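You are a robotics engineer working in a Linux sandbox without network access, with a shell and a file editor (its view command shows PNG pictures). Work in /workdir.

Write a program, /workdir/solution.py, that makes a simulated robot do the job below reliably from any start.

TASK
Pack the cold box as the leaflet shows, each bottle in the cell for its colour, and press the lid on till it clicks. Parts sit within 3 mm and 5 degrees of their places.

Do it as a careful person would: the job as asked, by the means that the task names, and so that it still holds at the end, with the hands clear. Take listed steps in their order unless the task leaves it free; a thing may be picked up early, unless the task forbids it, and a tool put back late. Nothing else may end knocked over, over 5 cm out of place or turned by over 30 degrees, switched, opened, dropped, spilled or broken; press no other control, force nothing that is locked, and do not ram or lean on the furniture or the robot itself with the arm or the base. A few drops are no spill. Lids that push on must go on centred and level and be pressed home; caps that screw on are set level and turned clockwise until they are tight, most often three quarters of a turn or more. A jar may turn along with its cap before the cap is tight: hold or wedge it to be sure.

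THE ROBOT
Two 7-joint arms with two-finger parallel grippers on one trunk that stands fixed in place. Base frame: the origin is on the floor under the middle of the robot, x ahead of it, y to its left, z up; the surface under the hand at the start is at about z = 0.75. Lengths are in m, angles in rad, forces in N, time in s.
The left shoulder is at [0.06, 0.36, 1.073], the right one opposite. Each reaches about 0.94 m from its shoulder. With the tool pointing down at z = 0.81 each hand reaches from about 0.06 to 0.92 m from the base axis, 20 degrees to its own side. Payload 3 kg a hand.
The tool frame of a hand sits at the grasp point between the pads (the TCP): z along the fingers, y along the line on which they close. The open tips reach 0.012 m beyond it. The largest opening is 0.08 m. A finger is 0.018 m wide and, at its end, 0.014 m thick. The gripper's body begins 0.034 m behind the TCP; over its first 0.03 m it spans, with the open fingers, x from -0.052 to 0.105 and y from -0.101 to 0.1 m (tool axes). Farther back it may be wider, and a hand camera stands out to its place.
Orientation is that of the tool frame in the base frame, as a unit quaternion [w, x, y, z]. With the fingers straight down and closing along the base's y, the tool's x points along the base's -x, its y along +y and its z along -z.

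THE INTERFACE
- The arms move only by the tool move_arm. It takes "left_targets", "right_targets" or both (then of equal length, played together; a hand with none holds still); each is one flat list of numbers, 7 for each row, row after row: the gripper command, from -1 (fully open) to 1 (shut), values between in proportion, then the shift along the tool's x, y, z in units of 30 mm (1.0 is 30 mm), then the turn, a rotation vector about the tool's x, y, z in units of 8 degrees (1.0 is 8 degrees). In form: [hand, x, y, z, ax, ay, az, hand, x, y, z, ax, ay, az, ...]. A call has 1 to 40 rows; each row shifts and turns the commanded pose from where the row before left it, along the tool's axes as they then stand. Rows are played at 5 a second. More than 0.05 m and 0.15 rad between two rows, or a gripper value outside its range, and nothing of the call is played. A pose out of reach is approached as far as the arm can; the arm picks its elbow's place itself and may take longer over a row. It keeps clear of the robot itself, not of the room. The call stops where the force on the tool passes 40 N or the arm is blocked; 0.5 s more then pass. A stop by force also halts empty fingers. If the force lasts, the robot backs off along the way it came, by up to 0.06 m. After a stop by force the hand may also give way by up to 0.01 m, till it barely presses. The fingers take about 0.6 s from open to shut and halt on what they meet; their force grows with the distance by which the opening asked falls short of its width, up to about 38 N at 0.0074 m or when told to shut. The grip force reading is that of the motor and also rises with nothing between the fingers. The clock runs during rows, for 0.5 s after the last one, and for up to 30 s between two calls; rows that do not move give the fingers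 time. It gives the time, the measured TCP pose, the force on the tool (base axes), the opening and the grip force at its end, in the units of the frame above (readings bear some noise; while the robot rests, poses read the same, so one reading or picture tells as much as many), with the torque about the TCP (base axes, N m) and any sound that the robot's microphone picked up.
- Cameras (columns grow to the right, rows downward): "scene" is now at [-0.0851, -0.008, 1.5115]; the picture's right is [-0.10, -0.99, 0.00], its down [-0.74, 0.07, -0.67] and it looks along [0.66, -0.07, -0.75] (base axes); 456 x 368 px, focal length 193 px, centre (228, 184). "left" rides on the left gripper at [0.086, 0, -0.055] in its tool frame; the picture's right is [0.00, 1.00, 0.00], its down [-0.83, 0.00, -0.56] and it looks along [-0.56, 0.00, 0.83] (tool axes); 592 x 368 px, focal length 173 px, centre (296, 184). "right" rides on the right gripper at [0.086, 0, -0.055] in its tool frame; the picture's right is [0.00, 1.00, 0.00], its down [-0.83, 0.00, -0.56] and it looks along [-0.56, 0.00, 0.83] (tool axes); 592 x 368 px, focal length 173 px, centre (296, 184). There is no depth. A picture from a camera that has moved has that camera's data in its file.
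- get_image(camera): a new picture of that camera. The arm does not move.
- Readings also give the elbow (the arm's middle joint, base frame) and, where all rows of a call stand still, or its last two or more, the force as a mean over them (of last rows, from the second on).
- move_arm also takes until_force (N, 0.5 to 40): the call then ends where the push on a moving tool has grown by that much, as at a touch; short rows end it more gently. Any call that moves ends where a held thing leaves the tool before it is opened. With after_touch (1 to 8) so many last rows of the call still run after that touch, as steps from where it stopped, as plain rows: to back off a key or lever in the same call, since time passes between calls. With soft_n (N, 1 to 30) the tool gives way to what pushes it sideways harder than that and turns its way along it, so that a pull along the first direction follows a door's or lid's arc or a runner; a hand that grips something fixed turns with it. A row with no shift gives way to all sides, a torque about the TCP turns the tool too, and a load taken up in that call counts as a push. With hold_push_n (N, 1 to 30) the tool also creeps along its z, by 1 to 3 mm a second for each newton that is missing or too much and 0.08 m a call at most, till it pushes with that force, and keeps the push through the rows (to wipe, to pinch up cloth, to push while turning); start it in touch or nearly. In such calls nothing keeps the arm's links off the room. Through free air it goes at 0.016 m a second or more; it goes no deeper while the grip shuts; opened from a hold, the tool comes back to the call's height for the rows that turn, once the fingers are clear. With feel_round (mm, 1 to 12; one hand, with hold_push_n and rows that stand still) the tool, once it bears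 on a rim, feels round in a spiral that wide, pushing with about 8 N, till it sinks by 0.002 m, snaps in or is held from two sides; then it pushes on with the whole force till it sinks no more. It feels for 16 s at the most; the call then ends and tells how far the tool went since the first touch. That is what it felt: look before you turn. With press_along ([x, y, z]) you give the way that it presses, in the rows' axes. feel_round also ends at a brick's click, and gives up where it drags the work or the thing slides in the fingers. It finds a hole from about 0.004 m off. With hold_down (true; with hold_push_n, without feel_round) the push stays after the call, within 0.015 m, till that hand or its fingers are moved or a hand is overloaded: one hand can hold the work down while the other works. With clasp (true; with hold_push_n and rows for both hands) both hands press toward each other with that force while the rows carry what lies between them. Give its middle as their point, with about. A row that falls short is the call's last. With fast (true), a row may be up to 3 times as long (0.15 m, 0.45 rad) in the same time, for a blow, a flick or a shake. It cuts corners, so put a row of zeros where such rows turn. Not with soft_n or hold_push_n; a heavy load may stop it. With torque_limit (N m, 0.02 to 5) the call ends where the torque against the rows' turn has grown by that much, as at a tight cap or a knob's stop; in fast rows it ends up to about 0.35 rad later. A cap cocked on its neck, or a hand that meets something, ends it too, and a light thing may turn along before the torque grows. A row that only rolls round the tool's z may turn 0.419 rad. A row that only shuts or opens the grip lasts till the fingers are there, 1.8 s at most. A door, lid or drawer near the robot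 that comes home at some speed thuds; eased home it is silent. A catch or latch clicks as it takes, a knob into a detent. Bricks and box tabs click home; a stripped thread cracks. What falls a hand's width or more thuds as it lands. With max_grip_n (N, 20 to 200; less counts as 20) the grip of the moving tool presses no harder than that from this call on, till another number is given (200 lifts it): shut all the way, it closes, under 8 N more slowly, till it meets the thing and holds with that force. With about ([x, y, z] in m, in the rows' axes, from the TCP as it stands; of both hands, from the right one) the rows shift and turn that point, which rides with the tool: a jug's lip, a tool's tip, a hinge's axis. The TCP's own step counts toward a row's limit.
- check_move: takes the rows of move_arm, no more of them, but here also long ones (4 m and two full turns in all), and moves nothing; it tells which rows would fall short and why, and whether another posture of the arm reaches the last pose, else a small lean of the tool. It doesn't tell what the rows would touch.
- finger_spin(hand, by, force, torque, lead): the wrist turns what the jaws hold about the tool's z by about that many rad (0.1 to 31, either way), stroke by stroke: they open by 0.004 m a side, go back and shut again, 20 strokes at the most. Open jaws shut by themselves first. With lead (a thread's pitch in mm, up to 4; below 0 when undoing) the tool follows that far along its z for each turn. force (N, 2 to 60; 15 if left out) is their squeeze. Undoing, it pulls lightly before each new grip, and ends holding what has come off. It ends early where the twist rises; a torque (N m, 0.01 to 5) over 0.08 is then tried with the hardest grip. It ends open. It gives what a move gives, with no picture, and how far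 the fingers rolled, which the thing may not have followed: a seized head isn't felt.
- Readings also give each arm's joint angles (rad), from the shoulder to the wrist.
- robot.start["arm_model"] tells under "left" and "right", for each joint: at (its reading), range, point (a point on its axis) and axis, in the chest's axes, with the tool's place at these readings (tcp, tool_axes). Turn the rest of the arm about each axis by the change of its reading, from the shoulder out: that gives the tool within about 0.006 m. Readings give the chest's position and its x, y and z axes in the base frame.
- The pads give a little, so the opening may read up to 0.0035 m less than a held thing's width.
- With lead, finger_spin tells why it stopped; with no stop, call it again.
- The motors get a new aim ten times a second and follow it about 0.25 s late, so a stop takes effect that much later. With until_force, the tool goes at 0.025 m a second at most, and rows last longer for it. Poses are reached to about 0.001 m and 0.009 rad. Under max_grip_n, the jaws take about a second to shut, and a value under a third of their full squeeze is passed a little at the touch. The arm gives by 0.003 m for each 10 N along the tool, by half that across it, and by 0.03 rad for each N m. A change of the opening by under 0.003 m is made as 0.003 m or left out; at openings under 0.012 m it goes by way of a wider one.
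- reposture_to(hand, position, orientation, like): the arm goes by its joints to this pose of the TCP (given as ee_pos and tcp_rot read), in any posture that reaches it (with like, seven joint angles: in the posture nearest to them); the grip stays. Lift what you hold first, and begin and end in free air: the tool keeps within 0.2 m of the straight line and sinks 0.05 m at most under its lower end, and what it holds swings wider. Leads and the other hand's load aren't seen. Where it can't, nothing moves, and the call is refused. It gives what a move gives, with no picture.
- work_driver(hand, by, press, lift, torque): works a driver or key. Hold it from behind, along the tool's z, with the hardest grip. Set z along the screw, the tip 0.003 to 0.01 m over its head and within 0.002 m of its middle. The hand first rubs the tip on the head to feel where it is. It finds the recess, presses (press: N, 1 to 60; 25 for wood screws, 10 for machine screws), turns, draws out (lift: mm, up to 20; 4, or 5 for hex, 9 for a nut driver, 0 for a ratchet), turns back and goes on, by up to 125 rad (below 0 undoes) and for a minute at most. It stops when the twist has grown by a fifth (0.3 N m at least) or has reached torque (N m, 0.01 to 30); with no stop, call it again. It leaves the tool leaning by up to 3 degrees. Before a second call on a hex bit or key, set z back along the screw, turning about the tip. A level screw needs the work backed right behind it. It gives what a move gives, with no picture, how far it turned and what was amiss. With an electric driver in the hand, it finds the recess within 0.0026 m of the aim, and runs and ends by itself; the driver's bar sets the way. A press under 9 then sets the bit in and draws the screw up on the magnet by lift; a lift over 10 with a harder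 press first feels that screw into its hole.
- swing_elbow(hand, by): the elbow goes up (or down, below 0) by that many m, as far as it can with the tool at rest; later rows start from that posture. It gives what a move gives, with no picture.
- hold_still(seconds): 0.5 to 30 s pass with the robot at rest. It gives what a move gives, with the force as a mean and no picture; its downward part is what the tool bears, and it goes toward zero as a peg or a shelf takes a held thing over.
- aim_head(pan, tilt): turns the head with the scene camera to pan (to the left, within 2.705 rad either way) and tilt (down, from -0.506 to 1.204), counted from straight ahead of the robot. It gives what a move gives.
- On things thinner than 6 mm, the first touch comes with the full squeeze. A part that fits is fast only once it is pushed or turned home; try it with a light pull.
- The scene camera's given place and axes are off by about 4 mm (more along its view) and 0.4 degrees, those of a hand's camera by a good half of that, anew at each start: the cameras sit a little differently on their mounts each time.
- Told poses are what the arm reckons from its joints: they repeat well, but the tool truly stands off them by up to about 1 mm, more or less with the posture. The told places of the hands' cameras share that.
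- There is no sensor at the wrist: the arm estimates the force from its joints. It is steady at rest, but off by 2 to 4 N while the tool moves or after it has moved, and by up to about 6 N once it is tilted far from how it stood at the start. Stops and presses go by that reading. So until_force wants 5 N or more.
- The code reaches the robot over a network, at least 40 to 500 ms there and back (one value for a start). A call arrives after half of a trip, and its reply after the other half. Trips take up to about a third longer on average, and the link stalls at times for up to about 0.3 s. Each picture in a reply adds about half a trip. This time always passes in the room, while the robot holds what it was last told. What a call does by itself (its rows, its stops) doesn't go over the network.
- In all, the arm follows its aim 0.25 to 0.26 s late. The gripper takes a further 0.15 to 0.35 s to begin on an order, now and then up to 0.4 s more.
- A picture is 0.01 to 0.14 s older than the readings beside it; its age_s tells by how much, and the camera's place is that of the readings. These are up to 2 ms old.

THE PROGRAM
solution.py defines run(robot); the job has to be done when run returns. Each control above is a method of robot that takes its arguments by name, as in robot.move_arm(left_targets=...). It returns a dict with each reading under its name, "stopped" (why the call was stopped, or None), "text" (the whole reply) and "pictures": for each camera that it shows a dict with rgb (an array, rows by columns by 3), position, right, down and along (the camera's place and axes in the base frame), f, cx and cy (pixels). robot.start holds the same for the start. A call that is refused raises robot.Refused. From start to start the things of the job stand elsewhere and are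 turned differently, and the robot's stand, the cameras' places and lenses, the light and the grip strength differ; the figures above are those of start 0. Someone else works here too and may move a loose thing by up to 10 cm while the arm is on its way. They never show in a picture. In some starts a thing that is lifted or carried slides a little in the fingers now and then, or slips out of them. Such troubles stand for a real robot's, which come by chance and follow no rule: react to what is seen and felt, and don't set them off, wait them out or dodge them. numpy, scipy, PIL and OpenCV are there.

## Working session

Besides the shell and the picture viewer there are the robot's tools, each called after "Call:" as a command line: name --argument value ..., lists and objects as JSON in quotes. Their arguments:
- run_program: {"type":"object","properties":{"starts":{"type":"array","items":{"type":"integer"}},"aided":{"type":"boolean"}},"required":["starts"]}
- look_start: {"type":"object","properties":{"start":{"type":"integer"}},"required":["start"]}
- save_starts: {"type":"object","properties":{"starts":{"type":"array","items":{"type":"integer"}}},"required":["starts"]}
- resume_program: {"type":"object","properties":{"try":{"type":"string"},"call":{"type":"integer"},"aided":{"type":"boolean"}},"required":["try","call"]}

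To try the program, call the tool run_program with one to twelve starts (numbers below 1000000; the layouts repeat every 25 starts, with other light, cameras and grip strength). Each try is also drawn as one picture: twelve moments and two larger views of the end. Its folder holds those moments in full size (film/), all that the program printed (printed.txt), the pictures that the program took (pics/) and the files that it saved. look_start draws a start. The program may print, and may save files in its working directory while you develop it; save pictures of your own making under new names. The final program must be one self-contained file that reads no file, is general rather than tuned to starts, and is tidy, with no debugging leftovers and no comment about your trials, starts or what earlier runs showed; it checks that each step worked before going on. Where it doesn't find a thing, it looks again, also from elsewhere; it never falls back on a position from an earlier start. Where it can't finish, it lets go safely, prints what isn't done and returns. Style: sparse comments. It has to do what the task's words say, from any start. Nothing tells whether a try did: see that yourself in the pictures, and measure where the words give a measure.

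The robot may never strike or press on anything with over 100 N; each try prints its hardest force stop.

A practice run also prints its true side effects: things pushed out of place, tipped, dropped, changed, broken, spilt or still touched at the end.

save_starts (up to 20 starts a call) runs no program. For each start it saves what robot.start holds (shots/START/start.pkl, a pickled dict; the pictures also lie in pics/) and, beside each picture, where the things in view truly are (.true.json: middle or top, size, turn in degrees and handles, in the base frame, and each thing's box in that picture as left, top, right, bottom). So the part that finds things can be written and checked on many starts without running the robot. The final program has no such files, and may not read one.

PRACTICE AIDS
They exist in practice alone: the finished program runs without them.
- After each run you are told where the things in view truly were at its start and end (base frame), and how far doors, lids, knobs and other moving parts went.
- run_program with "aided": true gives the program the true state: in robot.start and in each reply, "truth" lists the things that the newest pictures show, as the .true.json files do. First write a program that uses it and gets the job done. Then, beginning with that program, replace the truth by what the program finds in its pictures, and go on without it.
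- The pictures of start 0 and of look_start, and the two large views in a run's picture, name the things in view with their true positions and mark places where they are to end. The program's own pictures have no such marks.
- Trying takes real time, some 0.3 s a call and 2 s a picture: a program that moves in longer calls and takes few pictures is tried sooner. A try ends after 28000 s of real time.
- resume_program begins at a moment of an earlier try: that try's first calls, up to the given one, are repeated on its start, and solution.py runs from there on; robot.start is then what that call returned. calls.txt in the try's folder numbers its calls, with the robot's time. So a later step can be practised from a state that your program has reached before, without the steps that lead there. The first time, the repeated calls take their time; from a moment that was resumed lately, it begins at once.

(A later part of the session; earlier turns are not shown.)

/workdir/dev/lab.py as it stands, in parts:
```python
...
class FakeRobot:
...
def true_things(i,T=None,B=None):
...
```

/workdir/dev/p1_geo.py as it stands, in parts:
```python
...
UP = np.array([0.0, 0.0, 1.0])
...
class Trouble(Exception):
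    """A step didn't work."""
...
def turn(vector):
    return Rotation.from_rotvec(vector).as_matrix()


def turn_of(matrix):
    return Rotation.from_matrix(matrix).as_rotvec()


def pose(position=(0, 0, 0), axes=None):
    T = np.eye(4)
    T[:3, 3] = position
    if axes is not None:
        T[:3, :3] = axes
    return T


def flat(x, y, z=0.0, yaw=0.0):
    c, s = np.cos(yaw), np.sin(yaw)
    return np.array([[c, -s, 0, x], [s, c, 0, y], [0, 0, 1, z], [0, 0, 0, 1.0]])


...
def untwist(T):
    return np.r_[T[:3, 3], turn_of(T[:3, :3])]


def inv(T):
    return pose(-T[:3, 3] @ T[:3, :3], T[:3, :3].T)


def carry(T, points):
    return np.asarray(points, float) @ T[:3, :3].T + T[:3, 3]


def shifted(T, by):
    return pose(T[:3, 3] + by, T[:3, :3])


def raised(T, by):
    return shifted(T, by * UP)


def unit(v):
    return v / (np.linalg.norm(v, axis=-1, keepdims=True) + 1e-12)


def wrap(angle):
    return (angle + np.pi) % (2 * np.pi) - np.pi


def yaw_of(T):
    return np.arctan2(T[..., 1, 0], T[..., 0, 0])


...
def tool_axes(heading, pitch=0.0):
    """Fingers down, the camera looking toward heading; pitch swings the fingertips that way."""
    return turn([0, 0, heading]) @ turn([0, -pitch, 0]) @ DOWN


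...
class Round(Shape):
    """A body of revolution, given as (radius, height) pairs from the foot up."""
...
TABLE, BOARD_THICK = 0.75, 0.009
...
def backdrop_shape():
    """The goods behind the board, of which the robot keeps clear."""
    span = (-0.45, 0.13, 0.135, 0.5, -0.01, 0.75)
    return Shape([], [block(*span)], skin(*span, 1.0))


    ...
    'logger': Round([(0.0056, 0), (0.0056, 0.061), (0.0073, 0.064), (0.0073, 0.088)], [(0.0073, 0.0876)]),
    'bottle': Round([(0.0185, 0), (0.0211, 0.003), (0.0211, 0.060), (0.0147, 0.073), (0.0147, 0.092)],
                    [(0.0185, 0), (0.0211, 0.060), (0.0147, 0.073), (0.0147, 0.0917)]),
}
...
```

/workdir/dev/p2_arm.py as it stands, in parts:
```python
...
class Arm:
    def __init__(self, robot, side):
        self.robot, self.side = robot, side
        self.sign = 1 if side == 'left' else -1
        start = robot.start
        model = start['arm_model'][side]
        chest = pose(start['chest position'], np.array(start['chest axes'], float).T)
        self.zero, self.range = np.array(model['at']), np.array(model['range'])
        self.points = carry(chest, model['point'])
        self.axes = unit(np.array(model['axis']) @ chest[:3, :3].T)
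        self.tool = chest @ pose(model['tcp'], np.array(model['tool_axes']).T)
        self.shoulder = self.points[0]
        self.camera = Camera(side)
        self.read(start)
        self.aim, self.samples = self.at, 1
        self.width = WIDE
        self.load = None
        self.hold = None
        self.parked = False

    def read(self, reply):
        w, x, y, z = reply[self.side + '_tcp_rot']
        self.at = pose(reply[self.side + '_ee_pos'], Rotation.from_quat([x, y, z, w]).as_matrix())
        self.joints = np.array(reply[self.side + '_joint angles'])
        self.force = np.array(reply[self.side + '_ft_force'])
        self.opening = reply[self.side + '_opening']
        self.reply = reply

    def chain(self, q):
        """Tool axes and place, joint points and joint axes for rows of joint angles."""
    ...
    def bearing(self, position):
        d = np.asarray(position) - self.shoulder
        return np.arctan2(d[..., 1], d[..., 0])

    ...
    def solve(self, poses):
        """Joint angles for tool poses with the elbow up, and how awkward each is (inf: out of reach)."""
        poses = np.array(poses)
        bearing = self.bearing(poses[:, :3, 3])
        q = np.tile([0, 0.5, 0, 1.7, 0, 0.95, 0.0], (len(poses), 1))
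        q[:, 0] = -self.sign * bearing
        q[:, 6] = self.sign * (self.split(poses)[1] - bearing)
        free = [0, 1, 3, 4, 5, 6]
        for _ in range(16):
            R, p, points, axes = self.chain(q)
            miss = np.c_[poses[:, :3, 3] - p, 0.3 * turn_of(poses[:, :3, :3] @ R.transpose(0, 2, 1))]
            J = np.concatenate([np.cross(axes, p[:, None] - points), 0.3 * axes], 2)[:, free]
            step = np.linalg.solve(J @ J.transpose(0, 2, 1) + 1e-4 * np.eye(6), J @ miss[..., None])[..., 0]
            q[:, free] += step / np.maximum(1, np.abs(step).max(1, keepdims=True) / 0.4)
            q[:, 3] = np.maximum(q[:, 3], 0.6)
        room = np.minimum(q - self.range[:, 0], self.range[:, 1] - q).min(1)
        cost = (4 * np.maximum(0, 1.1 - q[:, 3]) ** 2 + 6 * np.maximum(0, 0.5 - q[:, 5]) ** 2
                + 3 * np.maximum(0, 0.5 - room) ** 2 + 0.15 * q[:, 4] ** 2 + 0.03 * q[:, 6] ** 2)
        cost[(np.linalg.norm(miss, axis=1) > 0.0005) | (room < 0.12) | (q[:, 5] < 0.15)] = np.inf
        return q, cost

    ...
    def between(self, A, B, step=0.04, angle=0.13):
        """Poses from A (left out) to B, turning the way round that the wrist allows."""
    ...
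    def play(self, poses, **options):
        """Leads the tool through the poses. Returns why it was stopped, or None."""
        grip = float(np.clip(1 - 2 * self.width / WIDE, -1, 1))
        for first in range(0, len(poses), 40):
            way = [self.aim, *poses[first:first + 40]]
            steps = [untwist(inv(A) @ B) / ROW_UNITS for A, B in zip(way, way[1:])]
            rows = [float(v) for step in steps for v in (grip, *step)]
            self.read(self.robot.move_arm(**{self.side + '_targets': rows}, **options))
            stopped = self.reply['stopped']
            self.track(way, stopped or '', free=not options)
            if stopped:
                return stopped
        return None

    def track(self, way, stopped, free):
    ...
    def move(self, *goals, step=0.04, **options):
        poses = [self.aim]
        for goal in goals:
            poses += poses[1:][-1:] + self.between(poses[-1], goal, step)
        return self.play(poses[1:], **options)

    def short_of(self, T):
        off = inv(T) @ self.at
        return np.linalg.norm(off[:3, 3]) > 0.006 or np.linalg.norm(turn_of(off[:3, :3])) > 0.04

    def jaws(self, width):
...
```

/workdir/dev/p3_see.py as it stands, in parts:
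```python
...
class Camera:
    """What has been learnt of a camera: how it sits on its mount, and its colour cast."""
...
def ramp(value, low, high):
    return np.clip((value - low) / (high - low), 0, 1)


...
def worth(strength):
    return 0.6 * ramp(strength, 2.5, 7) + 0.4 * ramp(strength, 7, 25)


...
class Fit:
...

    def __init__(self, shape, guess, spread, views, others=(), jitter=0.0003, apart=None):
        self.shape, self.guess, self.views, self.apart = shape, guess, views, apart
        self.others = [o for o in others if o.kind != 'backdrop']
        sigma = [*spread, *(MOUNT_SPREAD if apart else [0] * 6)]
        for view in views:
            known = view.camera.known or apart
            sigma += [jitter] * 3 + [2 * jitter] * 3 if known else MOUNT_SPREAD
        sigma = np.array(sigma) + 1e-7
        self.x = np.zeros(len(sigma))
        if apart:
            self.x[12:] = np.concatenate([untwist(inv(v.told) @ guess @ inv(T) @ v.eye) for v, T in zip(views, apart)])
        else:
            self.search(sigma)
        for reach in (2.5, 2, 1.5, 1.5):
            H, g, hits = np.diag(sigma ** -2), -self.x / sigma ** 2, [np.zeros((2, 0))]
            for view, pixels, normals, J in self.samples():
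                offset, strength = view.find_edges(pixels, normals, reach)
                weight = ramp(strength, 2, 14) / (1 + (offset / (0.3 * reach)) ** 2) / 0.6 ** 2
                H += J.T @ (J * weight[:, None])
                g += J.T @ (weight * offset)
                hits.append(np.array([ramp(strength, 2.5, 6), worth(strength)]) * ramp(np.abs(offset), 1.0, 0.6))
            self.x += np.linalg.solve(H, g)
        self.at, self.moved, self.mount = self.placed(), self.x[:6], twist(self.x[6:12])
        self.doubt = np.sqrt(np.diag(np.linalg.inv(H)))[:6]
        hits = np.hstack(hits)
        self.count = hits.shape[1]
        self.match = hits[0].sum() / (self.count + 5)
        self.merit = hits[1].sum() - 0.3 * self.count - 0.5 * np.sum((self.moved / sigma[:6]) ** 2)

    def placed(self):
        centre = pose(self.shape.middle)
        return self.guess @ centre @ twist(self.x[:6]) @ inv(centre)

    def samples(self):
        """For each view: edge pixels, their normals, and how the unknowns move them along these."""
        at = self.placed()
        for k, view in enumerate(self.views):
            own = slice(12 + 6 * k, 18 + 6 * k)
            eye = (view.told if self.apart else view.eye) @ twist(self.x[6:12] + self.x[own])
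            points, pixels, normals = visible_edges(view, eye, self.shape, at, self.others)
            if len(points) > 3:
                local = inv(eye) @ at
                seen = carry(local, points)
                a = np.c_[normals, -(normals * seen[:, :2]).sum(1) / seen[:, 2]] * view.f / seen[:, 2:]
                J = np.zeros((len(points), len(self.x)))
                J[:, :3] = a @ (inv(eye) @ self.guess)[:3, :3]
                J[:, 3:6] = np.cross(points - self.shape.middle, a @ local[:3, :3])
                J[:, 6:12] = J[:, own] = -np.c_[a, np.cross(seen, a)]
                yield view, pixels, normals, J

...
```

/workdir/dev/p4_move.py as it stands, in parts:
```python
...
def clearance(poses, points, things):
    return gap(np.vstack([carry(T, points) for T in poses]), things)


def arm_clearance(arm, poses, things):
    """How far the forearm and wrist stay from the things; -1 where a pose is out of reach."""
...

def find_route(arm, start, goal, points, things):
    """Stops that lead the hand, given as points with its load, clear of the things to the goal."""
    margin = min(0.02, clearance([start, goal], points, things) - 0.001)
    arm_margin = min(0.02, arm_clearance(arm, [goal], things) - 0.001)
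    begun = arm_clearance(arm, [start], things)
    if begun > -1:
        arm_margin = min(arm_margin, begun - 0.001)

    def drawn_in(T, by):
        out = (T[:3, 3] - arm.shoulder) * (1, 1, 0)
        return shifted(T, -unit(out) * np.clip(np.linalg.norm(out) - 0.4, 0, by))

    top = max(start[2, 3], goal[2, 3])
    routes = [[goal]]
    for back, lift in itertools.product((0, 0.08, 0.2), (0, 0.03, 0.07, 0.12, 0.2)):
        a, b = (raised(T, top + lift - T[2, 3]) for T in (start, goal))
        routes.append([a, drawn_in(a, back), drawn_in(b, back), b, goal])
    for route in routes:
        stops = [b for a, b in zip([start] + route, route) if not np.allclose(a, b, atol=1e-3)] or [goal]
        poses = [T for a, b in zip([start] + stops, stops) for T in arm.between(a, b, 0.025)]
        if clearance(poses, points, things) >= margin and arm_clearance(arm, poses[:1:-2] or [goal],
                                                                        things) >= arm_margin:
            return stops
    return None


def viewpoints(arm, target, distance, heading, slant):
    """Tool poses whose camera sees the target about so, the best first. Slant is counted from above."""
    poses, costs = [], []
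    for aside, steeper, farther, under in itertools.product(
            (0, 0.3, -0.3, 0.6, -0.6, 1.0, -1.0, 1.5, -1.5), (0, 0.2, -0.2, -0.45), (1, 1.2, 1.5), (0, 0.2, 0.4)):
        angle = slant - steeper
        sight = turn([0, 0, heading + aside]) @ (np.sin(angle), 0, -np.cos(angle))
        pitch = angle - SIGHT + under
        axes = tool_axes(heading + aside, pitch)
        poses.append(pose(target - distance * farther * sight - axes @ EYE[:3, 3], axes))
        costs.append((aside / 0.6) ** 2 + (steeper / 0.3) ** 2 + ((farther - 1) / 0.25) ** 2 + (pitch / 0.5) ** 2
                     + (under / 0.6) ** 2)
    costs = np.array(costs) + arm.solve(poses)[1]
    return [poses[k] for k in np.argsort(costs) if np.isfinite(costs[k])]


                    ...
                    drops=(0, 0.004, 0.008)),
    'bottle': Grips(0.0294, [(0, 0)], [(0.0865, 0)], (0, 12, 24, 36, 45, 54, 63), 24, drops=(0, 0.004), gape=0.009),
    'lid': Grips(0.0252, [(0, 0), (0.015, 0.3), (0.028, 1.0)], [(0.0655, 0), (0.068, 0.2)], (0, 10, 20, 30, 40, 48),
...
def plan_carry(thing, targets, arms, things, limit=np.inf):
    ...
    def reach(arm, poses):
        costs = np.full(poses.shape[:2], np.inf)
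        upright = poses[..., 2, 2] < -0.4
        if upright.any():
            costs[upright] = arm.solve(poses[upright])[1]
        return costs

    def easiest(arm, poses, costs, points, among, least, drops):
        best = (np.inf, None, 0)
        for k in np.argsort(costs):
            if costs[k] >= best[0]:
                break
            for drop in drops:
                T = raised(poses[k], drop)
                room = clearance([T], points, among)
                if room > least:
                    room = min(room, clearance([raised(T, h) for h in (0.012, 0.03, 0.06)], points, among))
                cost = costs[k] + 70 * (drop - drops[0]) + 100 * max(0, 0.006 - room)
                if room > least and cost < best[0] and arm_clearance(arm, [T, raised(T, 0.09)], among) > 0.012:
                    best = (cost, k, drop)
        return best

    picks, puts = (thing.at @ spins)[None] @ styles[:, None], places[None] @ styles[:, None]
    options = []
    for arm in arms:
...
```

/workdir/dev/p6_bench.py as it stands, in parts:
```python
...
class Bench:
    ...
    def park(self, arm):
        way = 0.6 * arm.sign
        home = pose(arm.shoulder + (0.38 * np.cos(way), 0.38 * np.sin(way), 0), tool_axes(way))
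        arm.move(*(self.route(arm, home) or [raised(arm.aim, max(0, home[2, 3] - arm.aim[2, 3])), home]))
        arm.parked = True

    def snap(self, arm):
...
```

```bash
cd /workdir/dev; cat t6.py; cat > t7.py <<'EOF'
from lab import *
for i in range(15):
    r=FakeRobot(i); arms=[Arm(r,'left'),Arm(r,'right')]; W=true_things(i); B=W[0].at
    L=[t for t in W if t.kind=='lid']
    if not L: print(i,'no lid truth'); continue
    L=L[0]; arm=arms[0]; p=L.at[:3,3]; rel=np.degrees(wrap(2*(yaw_of(L.at)-arm.bearing(p)))/2)
    best=None
    for roll in (0,5,10,15,20,25,30,40):
        P=[];K=[]
        for spin in (0,np.pi):
          for x in (0,-.015,.015,-.03,.03):
            for pit in (0,10,-10,20,-20,30,-30,40,-40,50,-50):
              for s in (1,-1):
                P.append(L.at@flat(0,0,0,spin)@pose((x,0,.068),turn([s*np.radians(roll),0,0])@tool_axes(0,np.radians(pit)))); K.append((roll,x,pit))
        c=arm.solve(P)[1]
        if np.isfinite(c).any():
            j=min(np.flatnonzero(np.isfinite(c)),key=lambda j:abs(K[j][2])/20+abs(K[j][1])*30); best=K[j],c[j].round(1); break
    print(i,'box-frame',(inv(B)@L.at)[:2,3].round(3),'yaw %.0f'%np.degrees(yaw_of(inv(B)@L.at)),'dist %.3f'%np.linalg.norm((p-arm.shoulder)[:2]),'rel yaw %.0f'%rel,best)
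EOF
python t7.py
```

```text
from lab import *
for i in (4,):
    r=FakeRobot(i); arms=[Arm(r,'left'),Arm(r,'right')]; W=true_things(i); a=arms[0]; B=W[0].at
    [t for t in W if t.kind=='long divider'][0].at=B@flat(0,0,FLOOR)
    for lean in (-40,-30,-20):
        for s in (0,np.pi):
            T=B@flat(SLOT_X,0,FLOOR+.019,np.pi/2+s)@pose((0,0,.055),tool_axes(0,np.radians(lean)))
            P=[raised(T,h) for h in (0,.05,.09)]; q,c=a.solve(P)
            print(i,lean,s>0,c.round(1),q[0].round(2),'clear %.1f'%(1e3*clearance([T],hand_points(.010),W)),'arm %.0f'%(1e3*arm_clearance(a,P,W)))
0 box-frame [-0.357 -0.054] yaw 139 dist 0.893 rel yaw 6 ((0, -0.03, 20), np.float64(0.7))
1 box-frame [-0.332 -0.077] yaw -176 dist 0.587 rel yaw 48 ((0, 0, 0), np.float64(0.0))
2 box-frame [-0.306 -0.088] yaw 40 dist 0.905 rel yaw 88 None
3 box-frame [-0.351 -0.071] yaw 167 dist 0.877 rel yaw 34 ((0, -0.03, 20), np.float64(0.7))
4 box-frame [-0.316 -0.048] yaw -99 dist 0.598 rel yaw -59 ((0, 0, 0), np.float64(0.0))
5 box-frame [-0.317 -0.005] yaw 12 dist 0.900 rel yaw 58 ((20, 0.03, -30), np.float64(1.0))
6 box-frame [-0.27  -0.062] yaw 90 dist 0.882 rel yaw -32 ((0, -0.015, 30), np.float64(0.5))
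7 box-frame [-0.337 -0.065] yaw 115 dist 0.878 rel yaw -13 ((0, -0.015, 20), np.float64(0.8))
8 box-frame [-0.319 -0.086] yaw 140 dist 0.845 rel yaw 7 ((0, -0.015, 10), np.float64(0.4))
9 box-frame [-0.31  -0.094] yaw -25 dist 0.833 rel yaw 22 ((0, 0, -10), np.float64(0.9))
10 box-frame [-0.308 -0.006] yaw -166 dist 0.587 rel yaw -86 ((0, 0, 0), np.float64(0.1))
11 box-frame [-0.319 -0.063] yaw -159 dist 0.899 rel yaw 71 ((30, -0.03, 10), np.float64(0.9))
12 box-frame [-0.31  -0.069] yaw 102 dist 0.849 rel yaw -34 ((0, 0, 20), np.float64(0.5))
13 box-frame [-0.306 -0.142] yaw 179 dist 0.837 rel yaw 52 ((0, 0, 20), np.float64(0.6))
14 box-frame [-0.296 -0.049] yaw 123 dist 0.907 rel yaw -0 ((0, -0.03, 30), np.float64(0.2))
```

```bash
cd /workdir; W=175 dev/lg.sh '013*' 'check|shut' | grep -v '^$' | head -64; cat dev/lg.sh
```

```text
== 013_start10
 70.7 #36 v14 shut 2.7 22.8 [-0.1 -0.3 54.8]
 96.1 #51 v19 check long divider 0.942 260 [-0.2 -0.7 -0.0 -3.9 -0.4 -3.6] [0.3 0.3 0.4 8.0 2.8 1.2]
114.3 #59 v21 shut 2.7 22 [-0.1 0.3 51.5]
158.7 #78 v26 check short divider 0.883 134 [0.3 -0.3 -1.0 -6.3 1.7 2.0] [0.7 0.5 1.1 14.4 10.6 2.9]
178.2 #86 v28 shut 2.7 21.9 [-0.1 -0.1 52.3]
222.0 #105 v33 check short divider 0.908 134 [0.3 -0.3 -0.6 11.1 9.0 -0.3] [0.6 0.4 1.1 13.1 10.2 2.7]
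237.4 #111 v34 shut 19.8 21.7 [-0.1 -0.3 78.3]
269.4 #125 v37 check ice pack 0.847 76 [-0.6 0.6 4.1 -17.6 -56.6 1.2] [0.6 0.5 0.6 12.2 16.3 2.7]
278.7 #130 v38 shut 19.8 22.2 [0.4 -0.1 78.4]
309.9 #144 v41 check ice pack 0.842 73 [0.7 0.2 -1.0 -3.2 -14.4 5.0] [0.6 0.5 0.7 12.0 17.1 2.7]
326.6 #150 v42 shut 14.1 22.2 [2.8 0.6 84.6]
349.8 #162 v45 check logger 0.765 20 [-0.3 0.4 1.8 -6.2 -1.7 0.0] [0.9 0.6 1.3 15.0 22.9 10.0]
363.9 #168 v46 shut 17.5 22.4 [0.3 -0.3 67.2]
404.8 #186 v50 check lid 0.885 251 [0.8 -0.0 0.6 -0.8 -5.9 -1.1] [0.3 0.3 0.3 1.6 1.1 1.0]
== 013_start11
 60.4 #35 v14 shut 2.4 38 [-0.1 0.3 54.9]
 83.4 #50 v19 check long divider 0.9 267 [0.1 0.1 0.8 7.2 1.6 0.7] [0.3 0.3 0.4 7.5 2.9 1.3]
 95.1 #57 v21 shut 2.7 37.8 [0.4 -0.2 51.8]
136.1 #76 v26 check short divider 0.961 150 [0.0 0.3 0.2 1.7 -2.6 -0.4] [0.5 0.3 0.5 6.3 4.8 2.2]
154.9 #84 v28 shut 2.7 38.1 [0.4 -0.1 52.7]
196.4 #103 v33 check short divider 0.934 159 [-0.0 0.1 -0.1 8.6 -5.6 5.1] [0.5 0.3 0.5 7.3 4.4 2.4]
215.5 #109 v34 shut 19.8 38.2 [-0.4 -0.7 81.7]
249.5 #123 v37 check ice pack 0.921 76 [0.7 1.0 -2.1 -14.6 -44.4 9.8] [0.5 0.6 0.5 13.4 11.2 2.1]
257.1 #128 v38 shut 19.8 37.8 [0.1 0.6 78.8]
286.4 #142 v41 check ice pack 0.876 84 [0.5 0.2 2.8 -2.7 30.5 -7.0] [0.6 0.4 0.7 7.7 18.9 2.5]
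303.2 #148 v42 shut 13.5 37.9 [2.9 0.3 85.3]
324.0 #160 v45 check logger 0.744 22 [-0.1 -0.3 1.5 14.0 -13.1 0.0] [0.9 0.6 1.3 14.1 22.5 10.0]
== 013_start12
 72.7 #35 v14 shut 2.2 44.5 [0.1 0.0 52.0]
100.0 #50 v19 check long divider 0.929 268 [0.3 0.1 0.5 3.3 5.4 1.2] [0.3 0.3 0.4 7.4 2.9 1.2]
114.3 #57 v21 shut 2.5 45.1 [-0.3 0.5 52.1]
160.8 #76 v26 check short divider 0.884 139 [1.0 -0.9 -0.1 14.6 3.8 -5.9] [0.6 0.5 1.1 15.1 9.3 2.4]
175.5 #83 v28 shut 2.5 45.4 [0.5 0.3 52.1]
222.6 #102 v33 check short divider 0.777 183 [0.6 -0.3 1.5 5.4 2.6 -3.5] [0.7 0.3 1.1 3.7 9.0 2.3]
233.2 #107 v34 shut 19.9 44.6 [-0.3 0.2 79.2]
267.2 #121 v37 check ice pack 0.835 77 [0.4 0.1 -0.7 9.5 -0.2 8.1] [0.5 0.4 0.6 9.4 16.1 2.7]
277.0 #126 v38 shut 19.9 45.1 [-0.4 0.6 79.7]
310.2 #140 v41 check ice pack 0.853 78 [-0.1 0.9 -0.7 8.7 20.4 4.1] [0.6 0.4 0.7 9.6 18.7 2.6]
327.9 #146 v42 shut 13.7 45.1 [3.1 -1.1 84.6]
351.8 #158 v45 check logger 0.726 24 [-0.3 1.1 2.0 -5.9 -1.6 0.0] [0.9 0.6 1.3 14.0 22.6 10.0]
368.2 #164 v46 shut 14 44.6 [-14.4 0.0 68.8]
== 013_start14
 85.7 #42 v17 shut 2.4 33.5 [-0.1 -0.4 54.8]
111.4 #57 v22 check long divider 0.927 271 [0.1 0.4 0.6 -10.5 7.2 -2.0] [0.3 0.3 0.4 8.1 3.0 1.2]
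124.7 #64 v24 shut 2.7 33.1 [0.3 0.2 53.1]
169.1 #83 v29 check short divider 0.899 159 [-0.6 -1.5 -0.0 -14.3 4.1 -2.1] [0.5 0.3 0.5 7.2 4.4 2.4]
181.3 #90 v31 shut 2.7 33.3 [0.1 0.2 52.6]
226.6 #109 v36 check short divider 0.965 158 [-0.3 0.3 0.6 -0.9 -0.9 -3.0] [0.4 0.3 0.8 6.7 7.4 2.2]
244.9 #115 v37 shut 19.7 33 [-18.0 -0.3 81.5]
== 013_start3
 67.3 #35 v14 shut 2.2 32.6 [0.2 0.7 52.2]
 92.2 #50 v19 check long divider 0.933 268 [0.3 -1.1 0.6 -1.8 2.2 -1.2] [0.3 0.3 0.4 7.6 2.9 1.2]
103.5 #57 v21 shut 2.7 32.7 [0.3 0.2 55.0]
147.1 #76 v26 check short divider 0.9 134 [0.1 0.2 1.2 6.8 -4.0 0.7] [0.6 0.5 1.1 14.7 9.2 2.5]
160.3 #83 v28 shut 2.7 33.2 [0.1 0.3 52.4]
204.1 #102 v33 check short divider 0.9 136 [0.3 -0.5 0.8 7.9 4.7 1.7] [0.7 0.4 1.1 13.8 9.2 2.5]
213.8 #107 v34 shut 19.9 33.1 [-0.5 -0.4 79.3]
245.6 #121 v37 check ice pack 0.902 68 [-0.0 0.8 -2.2 -11.4 -22.5 1.9] [0.6 0.6 0.7 13.3 20.3 2.7]
254.6 #126 v38 shut 19.9 32.9 [-1.0 0.1 79.4]
285.9 #140 v41 check ice pack 0.861 71 [-0.1 0.6 -1.1 -8.8 -22.0 -4.3] [0.6 0.5 0.7 11.9 18.1 2.8]
303.0 #146 v42 shut 13.9 32.9 [3.5 0.0 85.6]
325.7 #158 v45 check logger 0.765 22 [-0.2 -0.1 1.6 7.5 -12.9 0.0] [0.9 0.6 1.3 14.2 22.2 10.0]
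343.0 #164 v46 shut 16.2 32.8 [15.6 -0.3 67.7]
#!/bin/bash
# lg.sh RUN PATTERN [FROM]
for d in /workdir/runs/$1; do echo "== $(basename $d)"; sed -n "/${3:-PLAN}/,\$p" $d/log.txt | grep -E "$2" | cut -c1-${W:-150}; done
```

```bash
cd /workdir/dev; cat > t7.py <<'EOF'
from lab import *
r=FakeRobot(2); a=Arm(r,'left')
for z in (.809,.83):
  out=[]
  for lean in (0,10,20,25,30,35,40,45,50):
    rs=np.arange(.78,.93,.002)
    c=a.solve([pose((a.shoulder[0]+x,a.shoulder[1],z),tool_axes(0,np.radians(lean))) for x in rs])[1]
    out.append((lean,rs[np.isfinite(c)].max().round(3) if np.isfinite(c).any() else None))
  print(z,[(l,float(x) if x else x) for l,x in out])
print(a.range.T)
EOF
python t7.py; grep -h "out of reach" /workdir/runs/013_start14/log.txt | head -3; ls /workdir/runs/013_start14 | head -8
```

```text
0.809 [(0, 0.802), (10, 0.836), (20, 0.864), (25, 0.874), (30, 0.884), (35, 0.892), (40, 0.898), (45, 0.902), (50, None)]
0.83 [(0, 0.804), (10, 0.838), (20, 0.866), (25, 0.878), (30, 0.888), (35, 0.896), (40, 0.904), (45, 0.908), (50, 0.91)]
[[-2.86234 -1.72788 -2.86234  0.10472 -2.86234 -0.57596 -3.64774]
 [ 2.86234  1.72788  2.86234  3.03687  2.86234  3.12414  2.07694]]
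229.8 #110 v36 KEY right hand out of reach, approached as far as the arm can row 5 (row 5: the arm is stretched; short by 0.035 m and 0.0 rad)
247.6 #117 v37 KEY left hand out of reach, approached as far as the arm can row 1 (row 1: the arm would meet the other arm; short by 0.028 m and 0.0 rad)
    raise Trouble(f'the {arm.side} hand did not get through ({stopped or "out of reach"})')
calls.txt
film
film.png
log.txt
off.txt
pics
printed.txt
solution.py
```

```bash
cd /workdir/dev; cp -r ../dev /tmp/dev_backup_ctx3; python - <<'EOF'
import re
def sub(f,a,b,n=1):
    s=open(f).read(); assert s.count(a)>=1,(f,a); open(f,'w').write(s.replace(a,b) if n==0 else s.replace(a,b,n))
sub('p1_geo.py',"""Round([(0.0185, 0), (0.0211, 0.003), (0.0211, 0.060), (0.0147, 0.073), (0.0147, 0.092)],
                    [(0.0185, 0), (0.0211, 0.060), (0.0147, 0.073), (0.0147, 0.0917)])""","""Round([(0.0185, 0), (0.0212, 0.003), (0.0212, 0.060), (0.0147, 0.073), (0.0147, 0.092)],
                    [(0.0185, 0), (0.0213, 0.060), (0.0147, 0.0733), (0.0147, 0.092)])""")
sub('p1_geo.py',"span = (-0.45, 0.13, 0.135, 0.5, -0.01, 0.75)","span = (-0.45, 0.13, 0.147, 0.5, -0.01, 0.75)")
sub('p2_arm.py',"(room < 0.12)","(room < 0.04)")
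sub('p2_arm.py',"""            stopped = self.reply['stopped']
""","""            stopped = self.reply['stopped'] or ('out of reach' if 'out of reach' in self.reply['text'] else None)
""")
sub('p2_arm.py',"""        self.reply = reply
""","""        self.reply = reply
        self.heard += str(reply.get('heard', ''))
""")
sub('p2_arm.py',"""        self.camera = Camera(side)
""","""        self.camera = Camera(side)
        self.heard = ''
""")
sub('p2_arm.py',"""            if stopped:
                return stopped
        return None
""","""            if stopped or self.short_of(way[-1], 0.02):
                return stopped or 'fell short'
        return None
""")
sub('p2_arm.py',"""    def short_of(self, T):
        off = inv(T) @ self.at
        return np.linalg.norm(off[:3, 3]) > 0.006 or np.linalg.norm(turn_of(off[:3, :3])) > 0.04
""","""    def short_of(self, T, slack=0.006):
        off = untwist(inv(T) @ self.at)
        return np.linalg.norm(off[:3]) > slack or np.linalg.norm(off[3:]) > 6 * slack
""")
sub('p3_see.py',"jitter=0.0003, apart=None):\n        self.shape, self.guess, self.views, self.apart = shape, guess, views, apart\n",
 "jitter=0.0003, apart=None, pivot=None):\n        self.shape, self.guess, self.views, self.apart = shape, guess, views, apart\n        self.pivot = shape.middle if pivot is None else pivot\n")
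sub('p3_see.py',"centre = pose(self.shape.middle)","centre = pose(self.pivot)")
sub('p3_see.py',"np.cross(points - self.shape.middle, a","np.cross(points - self.pivot, a")
sub('p3_see.py',"""H, g, hits = np.diag(sigma ** -2), -self.x / sigma ** 2, [np.zeros((2, 0))]""","""H, g, hits = np.diag(sigma ** -2), -self.x / sigma ** 2, dict.fromkeys(views, np.zeros((2, 0)))""")
sub('p3_see.py',"""hits.append(np.array([ramp(strength, 2.5, 6), worth(strength)]) * ramp(np.abs(offset), 1.0, 0.6))""","""hits[view] = np.array([ramp(strength, 2.5, 6), worth(strength)]) * ramp(np.abs(offset), 1.0, 0.6)""")
sub('p3_see.py',"""        hits = np.hstack(hits)
        self.count = hits.shape[1]
        self.match = hits[0].sum() / (self.count + 5)
""","""        self.matches = [found.sum() / (len(found) + 5) for found, _ in hits.values()]
        hits = np.hstack([np.zeros((2, 0)), *hits.values()])
        self.count = hits.shape[1]
        self.match = hits[0].sum() / (self.count + 5)
""")
s=open('p4_move.py').read()
a=s.index('def find_route'); b=s.index('def viewpoints')
s=s[:a]+'''def find_route(arm, start, goal, points, things):
    """Stops that lead the hand, given as points with its load, to the goal: above loose things where it can."""
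    margin = min(0.02, clearance([start, goal], points, things) - 0.001)
    ends = [(T[:3, 3], arm_clearance(arm, [T], things)) for T in (start, goal)]
    arm_margin = min([0.02] + [room - 0.003 for _, room in ends if room > -1])
    marginal = [place for place, room in ends if room == -1]

    def lifted(T, level):
        return raised(T, max(0, TABLE + level - carry(T, points)[:, 2].min()))

    def eased(T, by):
        out = (T[:3, 3] - arm.shoulder) * (1, 1, 0)
        return shifted(T, unit(out) * np.clip(0.48 - np.linalg.norm(out), -by, by))

    routes = [(-1 if np.allclose(start[:2], goal[:2], atol=0.02) else 9, [goal])]
    for by, level in itertools.product((0, 0.08, 0.2), (0.075, 0.115, 0.15, 0.2, 0.27, 0.34)):
        a, b = lifted(start, level), lifted(goal, level)
        cost = 5 * by + (3 * level if level > 0.1 else 4)
        routes.append((cost, [a, eased(a, by), eased(b, by), b, goal]))
        if by:
            routes += [(cost + 1, [a, eased(a, by), eased(b, by), goal]), (cost + 1.1, [eased(a, by), eased(b, by), b, goal]),
                       (cost + 2, [eased(a, by), eased(b, by), goal])]
    for _, route in sorted(routes, key=lambda r: r[0]):
        stops = [b for a, b in zip([start] + route, route) if not np.allclose(a, b, atol=1e-3)] or [goal]
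        poses = [T for a, b in zip([start] + stops, stops) for T in arm.between(a, b, 0.02)]
        inner = [T for T in poses[::-2] if all(np.linalg.norm(T[:3, 3] - place) > 0.04 for place in marginal)]
        if (not inner or arm_clearance(arm, inner, things) >= arm_margin) and clearance(poses, points, things) >= margin:
            return stops
    return None


'''+s[b:]
s=s.replace("(0, 12, 24, 36, 45, 54, 63), 24","(0, 12, 24, 36, 45, 54, 63, 72), 24")
s=s.replace("""                cost = costs[k] + 70 * (drop - drops[0]) + 100 * max(0, 0.006 - room)
                if room > least and cost < best[0] and arm_clearance(arm, [T, raised(T, 0.09)], among) > 0.012:
                    best = (cost, k, drop)
""","""                cost = costs[k] + 70 * (drop - drops[0]) + 100 * max(0, 0.006 - room)
                if room > least and cost < best[0]:
                    room = arm_clearance(arm, [T, raised(T, 0.09)], among)
                    cost += 100 * max(0, 0.015 - room)
                    if room > -0.008 and cost < best[0]:
                        best = (cost, k, drop)
""")
s=s.replace("poses[..., 2, 2] < -0.4","poses[..., 2, 2] < -0.29")
open('p4_move.py','w').write(s)
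sub('p6_bench.py',"""        way = 0.6 * arm.sign
        home = pose(arm.shoulder + (0.38 * np.cos(way), 0.38 * np.sin(way), 0), tool_axes(way))
        arm.move(*(self.route(arm, home) or [raised(arm.aim, max(0, home[2, 3] - arm.aim[2, 3])), home]))
        arm.parked = True
""","""        for way, out in ((0.6, 0.38), (0.8, 0.42), (0.45, 0.4), (0.6, 0.38)):
            way *= arm.sign
            home = pose(arm.shoulder + (out * np.cos(way), out * np.sin(way), 0), tool_axes(way))
            stops = self.route(arm, home)
            if stops and not arm.move(*stops):
                arm.parked = True
                return
            arm.move(shifted(arm.aim, 0.03 * unit(home[:3, 3] - arm.aim[:3, 3]) + 0.02 * UP), until_force=10)
        raise Trouble(f'the {arm.side} hand does not get out of the way')
""")
EOF
python t1.py 0 1 2 3 4 5 6 7 8 9 10 11 12 13 14 2>&1 | cut -c1-420
```

```text
0 4s long :l x0 z55 l0 d28 c0.4 | short:l x0 z55 l0 d19 c0.3 | short:l x0 z55 l0 d19 c0.3 | ice p:l x0 z80 l0 d6 c0.7 | ice p:l x0 z80 l0 d6 c0.5 | logge:r x0 z85 l0 d0 c0.3 | pink :l x0 z86 l12 d0 c0.1 | yello*42:r x0 z86 l24 d0 c1.3 | green:r x0 z86 l0 d0 c0.0 | yello*89:NONE | green:l x0 z86 l0 d0 c0.1 | pink :l x0 z86 l0 d0 c0.0 | lid:l x15 z68 l-30 d0 c2.2
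1 4s long :l x0 z55 l0 d28 c1.1 | short:l x0 z52 l-10 d19 c0.7 | short:l x0 z52 l-20 d19 c1.1 | ice p:l x0 z80 l-10 d6 c0.7 | ice p:l x0 z80 l-10 d6 c0.8 | logge:l x0 z82 l-12 d4 c0.8 | pink :l x0 z86 l0 d0 c0.0 | yello:l x0 z86 l0 d0 c0.0 | green:l x0 z86 l0 d0 c0.0 | yello:l x0 z86 l0 d0 c0.0 | green:l x0 z86 l0 d0 c0.0 | pink :l x0 z86 l0 d0 c0.0 | lid:l x0 z68 l0 d0 c0.3
2 4s long :r x-45 z55 l8 d28 c2.3 | short:l x0 z52 l10 d19 c0.7 | short:l x0 z52 l10 d19 c0.5 | ice p:l x-18 z82 l20 d6 c2.1 | ice p:l x0 z80 l0 d6 c0.5 | logge:r x0 z85 l0 d0 c0.3 | pink :l x0 z86 l24 d0 c0.6 | yello:l x0 z86 l12 d0 c0.8 | green:r x0 z86 l12 d0 c0.2 | yello:l x0 z86 l24 d0 c0.5 | green:l x0 z86 l0 d0 c0.2 | pink :l x0 z86 l0 d0 c0.0 | lid:NONE
3 4s long :l x0 z55 l0 d28 c0.4 | short:l x0 z55 l0 d19 c0.3 | short:l x0 z55 l0 d19 c0.3 | ice p:l x0 z80 l0 d6 c0.7 | ice p:l x0 z80 l0 d6 c0.5 | logge:r x0 z85 l0 d0 c0.3 | pink :l x0 z86 l12 d0 c0.2 | yello:l x0 z86 l0 d0 c0.0 | green:r x0 z86 l0 d0 c0.0 | yello:l x0 z86 l0 d0 c0.0 | green:l x0 z86 l0 d0 c0.1 | pink *45:r x0 z86 l36 d0 c1.7 | lid:l x15 z68 l-30 d0 c2.2
4 4s long :l x0 z55 l-8 d28 c1.2 | short:l x0 z52 l-10 d19 c0.7 | short:l x0 z52 l-20 d19 c1.2 | ice p:l x0 z80 l-10 d6 c0.9 | ice p:l x0 z80 l-10 d6 c1.1 | logge:l x0 z82 l-12 d4 c1.1 | pink :l x0 z86 l0 d0 c0.0 | yello:l x0 z86 l0 d0 c0.0 | green*89:NONE | yello*89:NONE | green*89:l x0 z86 l63 d0 c5.1 | pink :l x0 z86 l-12 d0 c0.4 | lid:l x0 z68 l0 d0 c0.3
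5 4s long :l x0 z52 l0 d28 c0.4 | short:l x0 z52 l0 d19 c0.3 | short:l x0 z52 l-10 d19 c0.4 | ice p:l x0 z80 l0 d6 c0.5 | ice p:l x0 z80 l0 d6 c0.5 | logge:r x0 z85 l0 d0 c0.3 | pink :l x0 z86 l0 d0 c0.0 | yello:l x0 z86 l0 d0 c0.0 | green:l x0 z86 l0 d0 c0.0 | yello*42:r x0 z86 l24 d0 c1.7 | green:l x0 z86 l0 d0 c0.0 | pink :l x0 z86 l0 d0 c0.0 | lid:NONE
6 4s long :r x0 z55 l0 d28 c0.4 | short:r x0 z52 l10 d19 c0.5 | short:r x0 z52 l10 d19 c0.5 | ice p:l x-18 z82 l20 d6 c1.8 | ice p:r x0 z80 l0 d6 c0.7 | logge:r x0 z85 l0 d0 c0.3 | pink :r x0 z86 l12 d0 c0.4 | yello:r x0 z86 l0 d0 c0.0 | green:r x0 z86 l0 d0 c0.0 | yello:l x0 z86 l12 d0 c0.1 | green*50:r x0 z86 l36 d0 c1.9 | pink :r x0 z86 l0 d0 c0.0 | lid:NONE
7 4s long :r x0 z52 l0 d28 c0.4 | short:r x0 z55 l0 d19 c0.4 | short:l x0 z55 l0 d19 c0.4 | ice p:l x0 z80 l10 d6 c0.9 | ice p:l x0 z80 l0 d6 c0.5 | logge:r x0 z85 l0 d0 c0.3 | pink :r x0 z86 l12 d0 c0.2 | yello:r x0 z86 l0 d0 c0.0 | green:r x0 z86 l0 d0 c0.0 | yello:r x0 z86 l-12 d0 c0.2 | green:r x0 z86 l0 d0 c0.0 | pink :r x0 z86 l0 d0 c0.0 | lid:l x-15 z68 l20 d0 c2.0
8 4s long :l x0 z55 l0 d28 c0.4 | short:l x0 z55 l0 d19 c0.3 | short:l x0 z55 l0 d19 c0.3 | ice p:l x0 z80 l0 d6 c0.7 | ice p:l x0 z80 l0 d6 c0.5 | logge:r x0 z85 l0 d0 c0.3 | pink :l x0 z86 l12 d0 c0.1 | yello*89:NONE | green:r x0 z86 l0 d0 c0.0 | yello*49:NONE | green:l x0 z86 l0 d0 c0.0 | pink :l x0 z86 l0 d0 c0.0 | lid:l x0 z68 l20 d0 c0.9
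9 4s long :l x0 z55 l0 d28 c0.4 | short:l x0 z55 l0 d19 c0.3 | short:l x0 z55 l0 d19 c0.3 | ice p:l x0 z80 l0 d6 c0.7 | ice p:l x0 z80 l0 d6 c0.5 | logge:r x0 z85 l0 d0 c0.3 | pink :l x0 z86 l12 d0 c0.1 | yello:l x0 z86 l0 d0 c0.0 | green:l x0 z86 l0 d0 c0.0 | yello*89:r x0 z86 l63 d0 c5.9 | green:l x0 z86 l0 d0 c0.1 | pink :l x0 z86 l0 d0 c0.0 | lid:l x0 z68 l20 d0 c0.9
10 4s long :r x0 z55 l0 d28 c0.4 | short:l x0 z52 l-10 d19 c0.4 | short:r x0 z52 l0 d19 c0.3 | ice p:l x0 z80 l0 d6 c0.5 | ice p:l x0 z80 l0 d6 c0.5 | logge:r x0 z85 l0 d0 c0.4 | pink :l x0 z86 l12 d0 c0.2 | yello:l x0 z86 l0 d0 c0.0 | green:r x0 z86 l0 d0 c0.0 | yello*89:r x0 z86 l45 d0 c2.2 | green:r x0 z86 l0 d0 c0.0 | pink :r x0 z86 l0 d0 c0.0 | lid:l x0 z68 l0 d0 c0.3
11 4s long :r x0 z55 l8 d28 c0.8 | short:l x0 z52 l10 d19 c0.4 | short:r x0 z55 l0 d19 c0.4 | ice p:l x0 z82 l20 d6 c1.3 | ice p:l x0 z80 l0 d6 c0.5 | logge:r x0 z85 l0 d0 c0.3 | pink :l x0 z86 l24 d0 c0.5 | yello:r x0 z86 l12 d0 c0.2 | green:r x0 z86 l0 d0 c0.0 | yello:l x0 z86 l0 d0 c0.2 | green:r x0 z86 l0 d0 c0.3 | pink :r x0 z86 l0 d0 c0.0 | lid:NONE
12 4s long :l x0 z52 l0 d28 c0.4 | short:l x0 z52 l0 d19 c0.3 | short:l x0 z55 l0 d19 c0.3 | ice p:l x0 z80 l0 d6 c0.5 | ice p:l x0 z80 l0 d6 c0.5 | logge:r x0 z85 l0 d0 c0.3 | pink :l x0 z86 l0 d0 c0.0 | yello:l x0 z86 l0 d0 c0.0 | green:l x0 z86 l0 d0 c0.0 | yello:l x0 z86 l0 d0 c0.0 | green:l x0 z86 l0 d0 c0.0 | pink :l x0 z86 l0 d0 c0.0 | lid:l x-15 z68 l20 d0 c1.3
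13 4s long :r x0 z55 l0 d28 c0.4 | short:r x0 z52 l10 d19 c0.5 | short:r x0 z52 l10 d19 c0.5 | ice p:l x-18 z82 l20 d6 c1.8 | ice p:r x0 z80 l0 d6 c0.6 | logge:r x0 z85 l0 d0 c0.3 | pink :r x0 z86 l12 d0 c0.4 | yello:r x0 z86 l0 d0 c0.0 | green:r x0 z86 l0 d0 c0.0 | yello:l x0 z86 l12 d0 c0.1 | green*61:r x0 z86 l45 d0 c2.7 | pink :r x0 z86 l0 d0 c0.0 | lid:NONE
14 4s long :r x0 z55 l0 d28 c0.4 | short:r x0 z52 l10 d19 c0.5 | short:r x0 z52 l10 d19 c0.5 | ice p:l x-18 z82 l20 d6 c1.8 | ice p:r x0 z80 l0 d6 c0.7 | logge:r x0 z85 l0 d0 c0.3 | pink :r x0 z86 l12 d0 c0.4 | yello:r x0 z86 l0 d0 c0.0 | green:r x0 z86 l0 d0 c0.0 | yello*89:r x0 z86 l-72 d0 c5.0 | green:r x0 z86 l0 d0 c0.0 | pink :r x0 z86 l0 d0 c0.0 | lid:NONE
```

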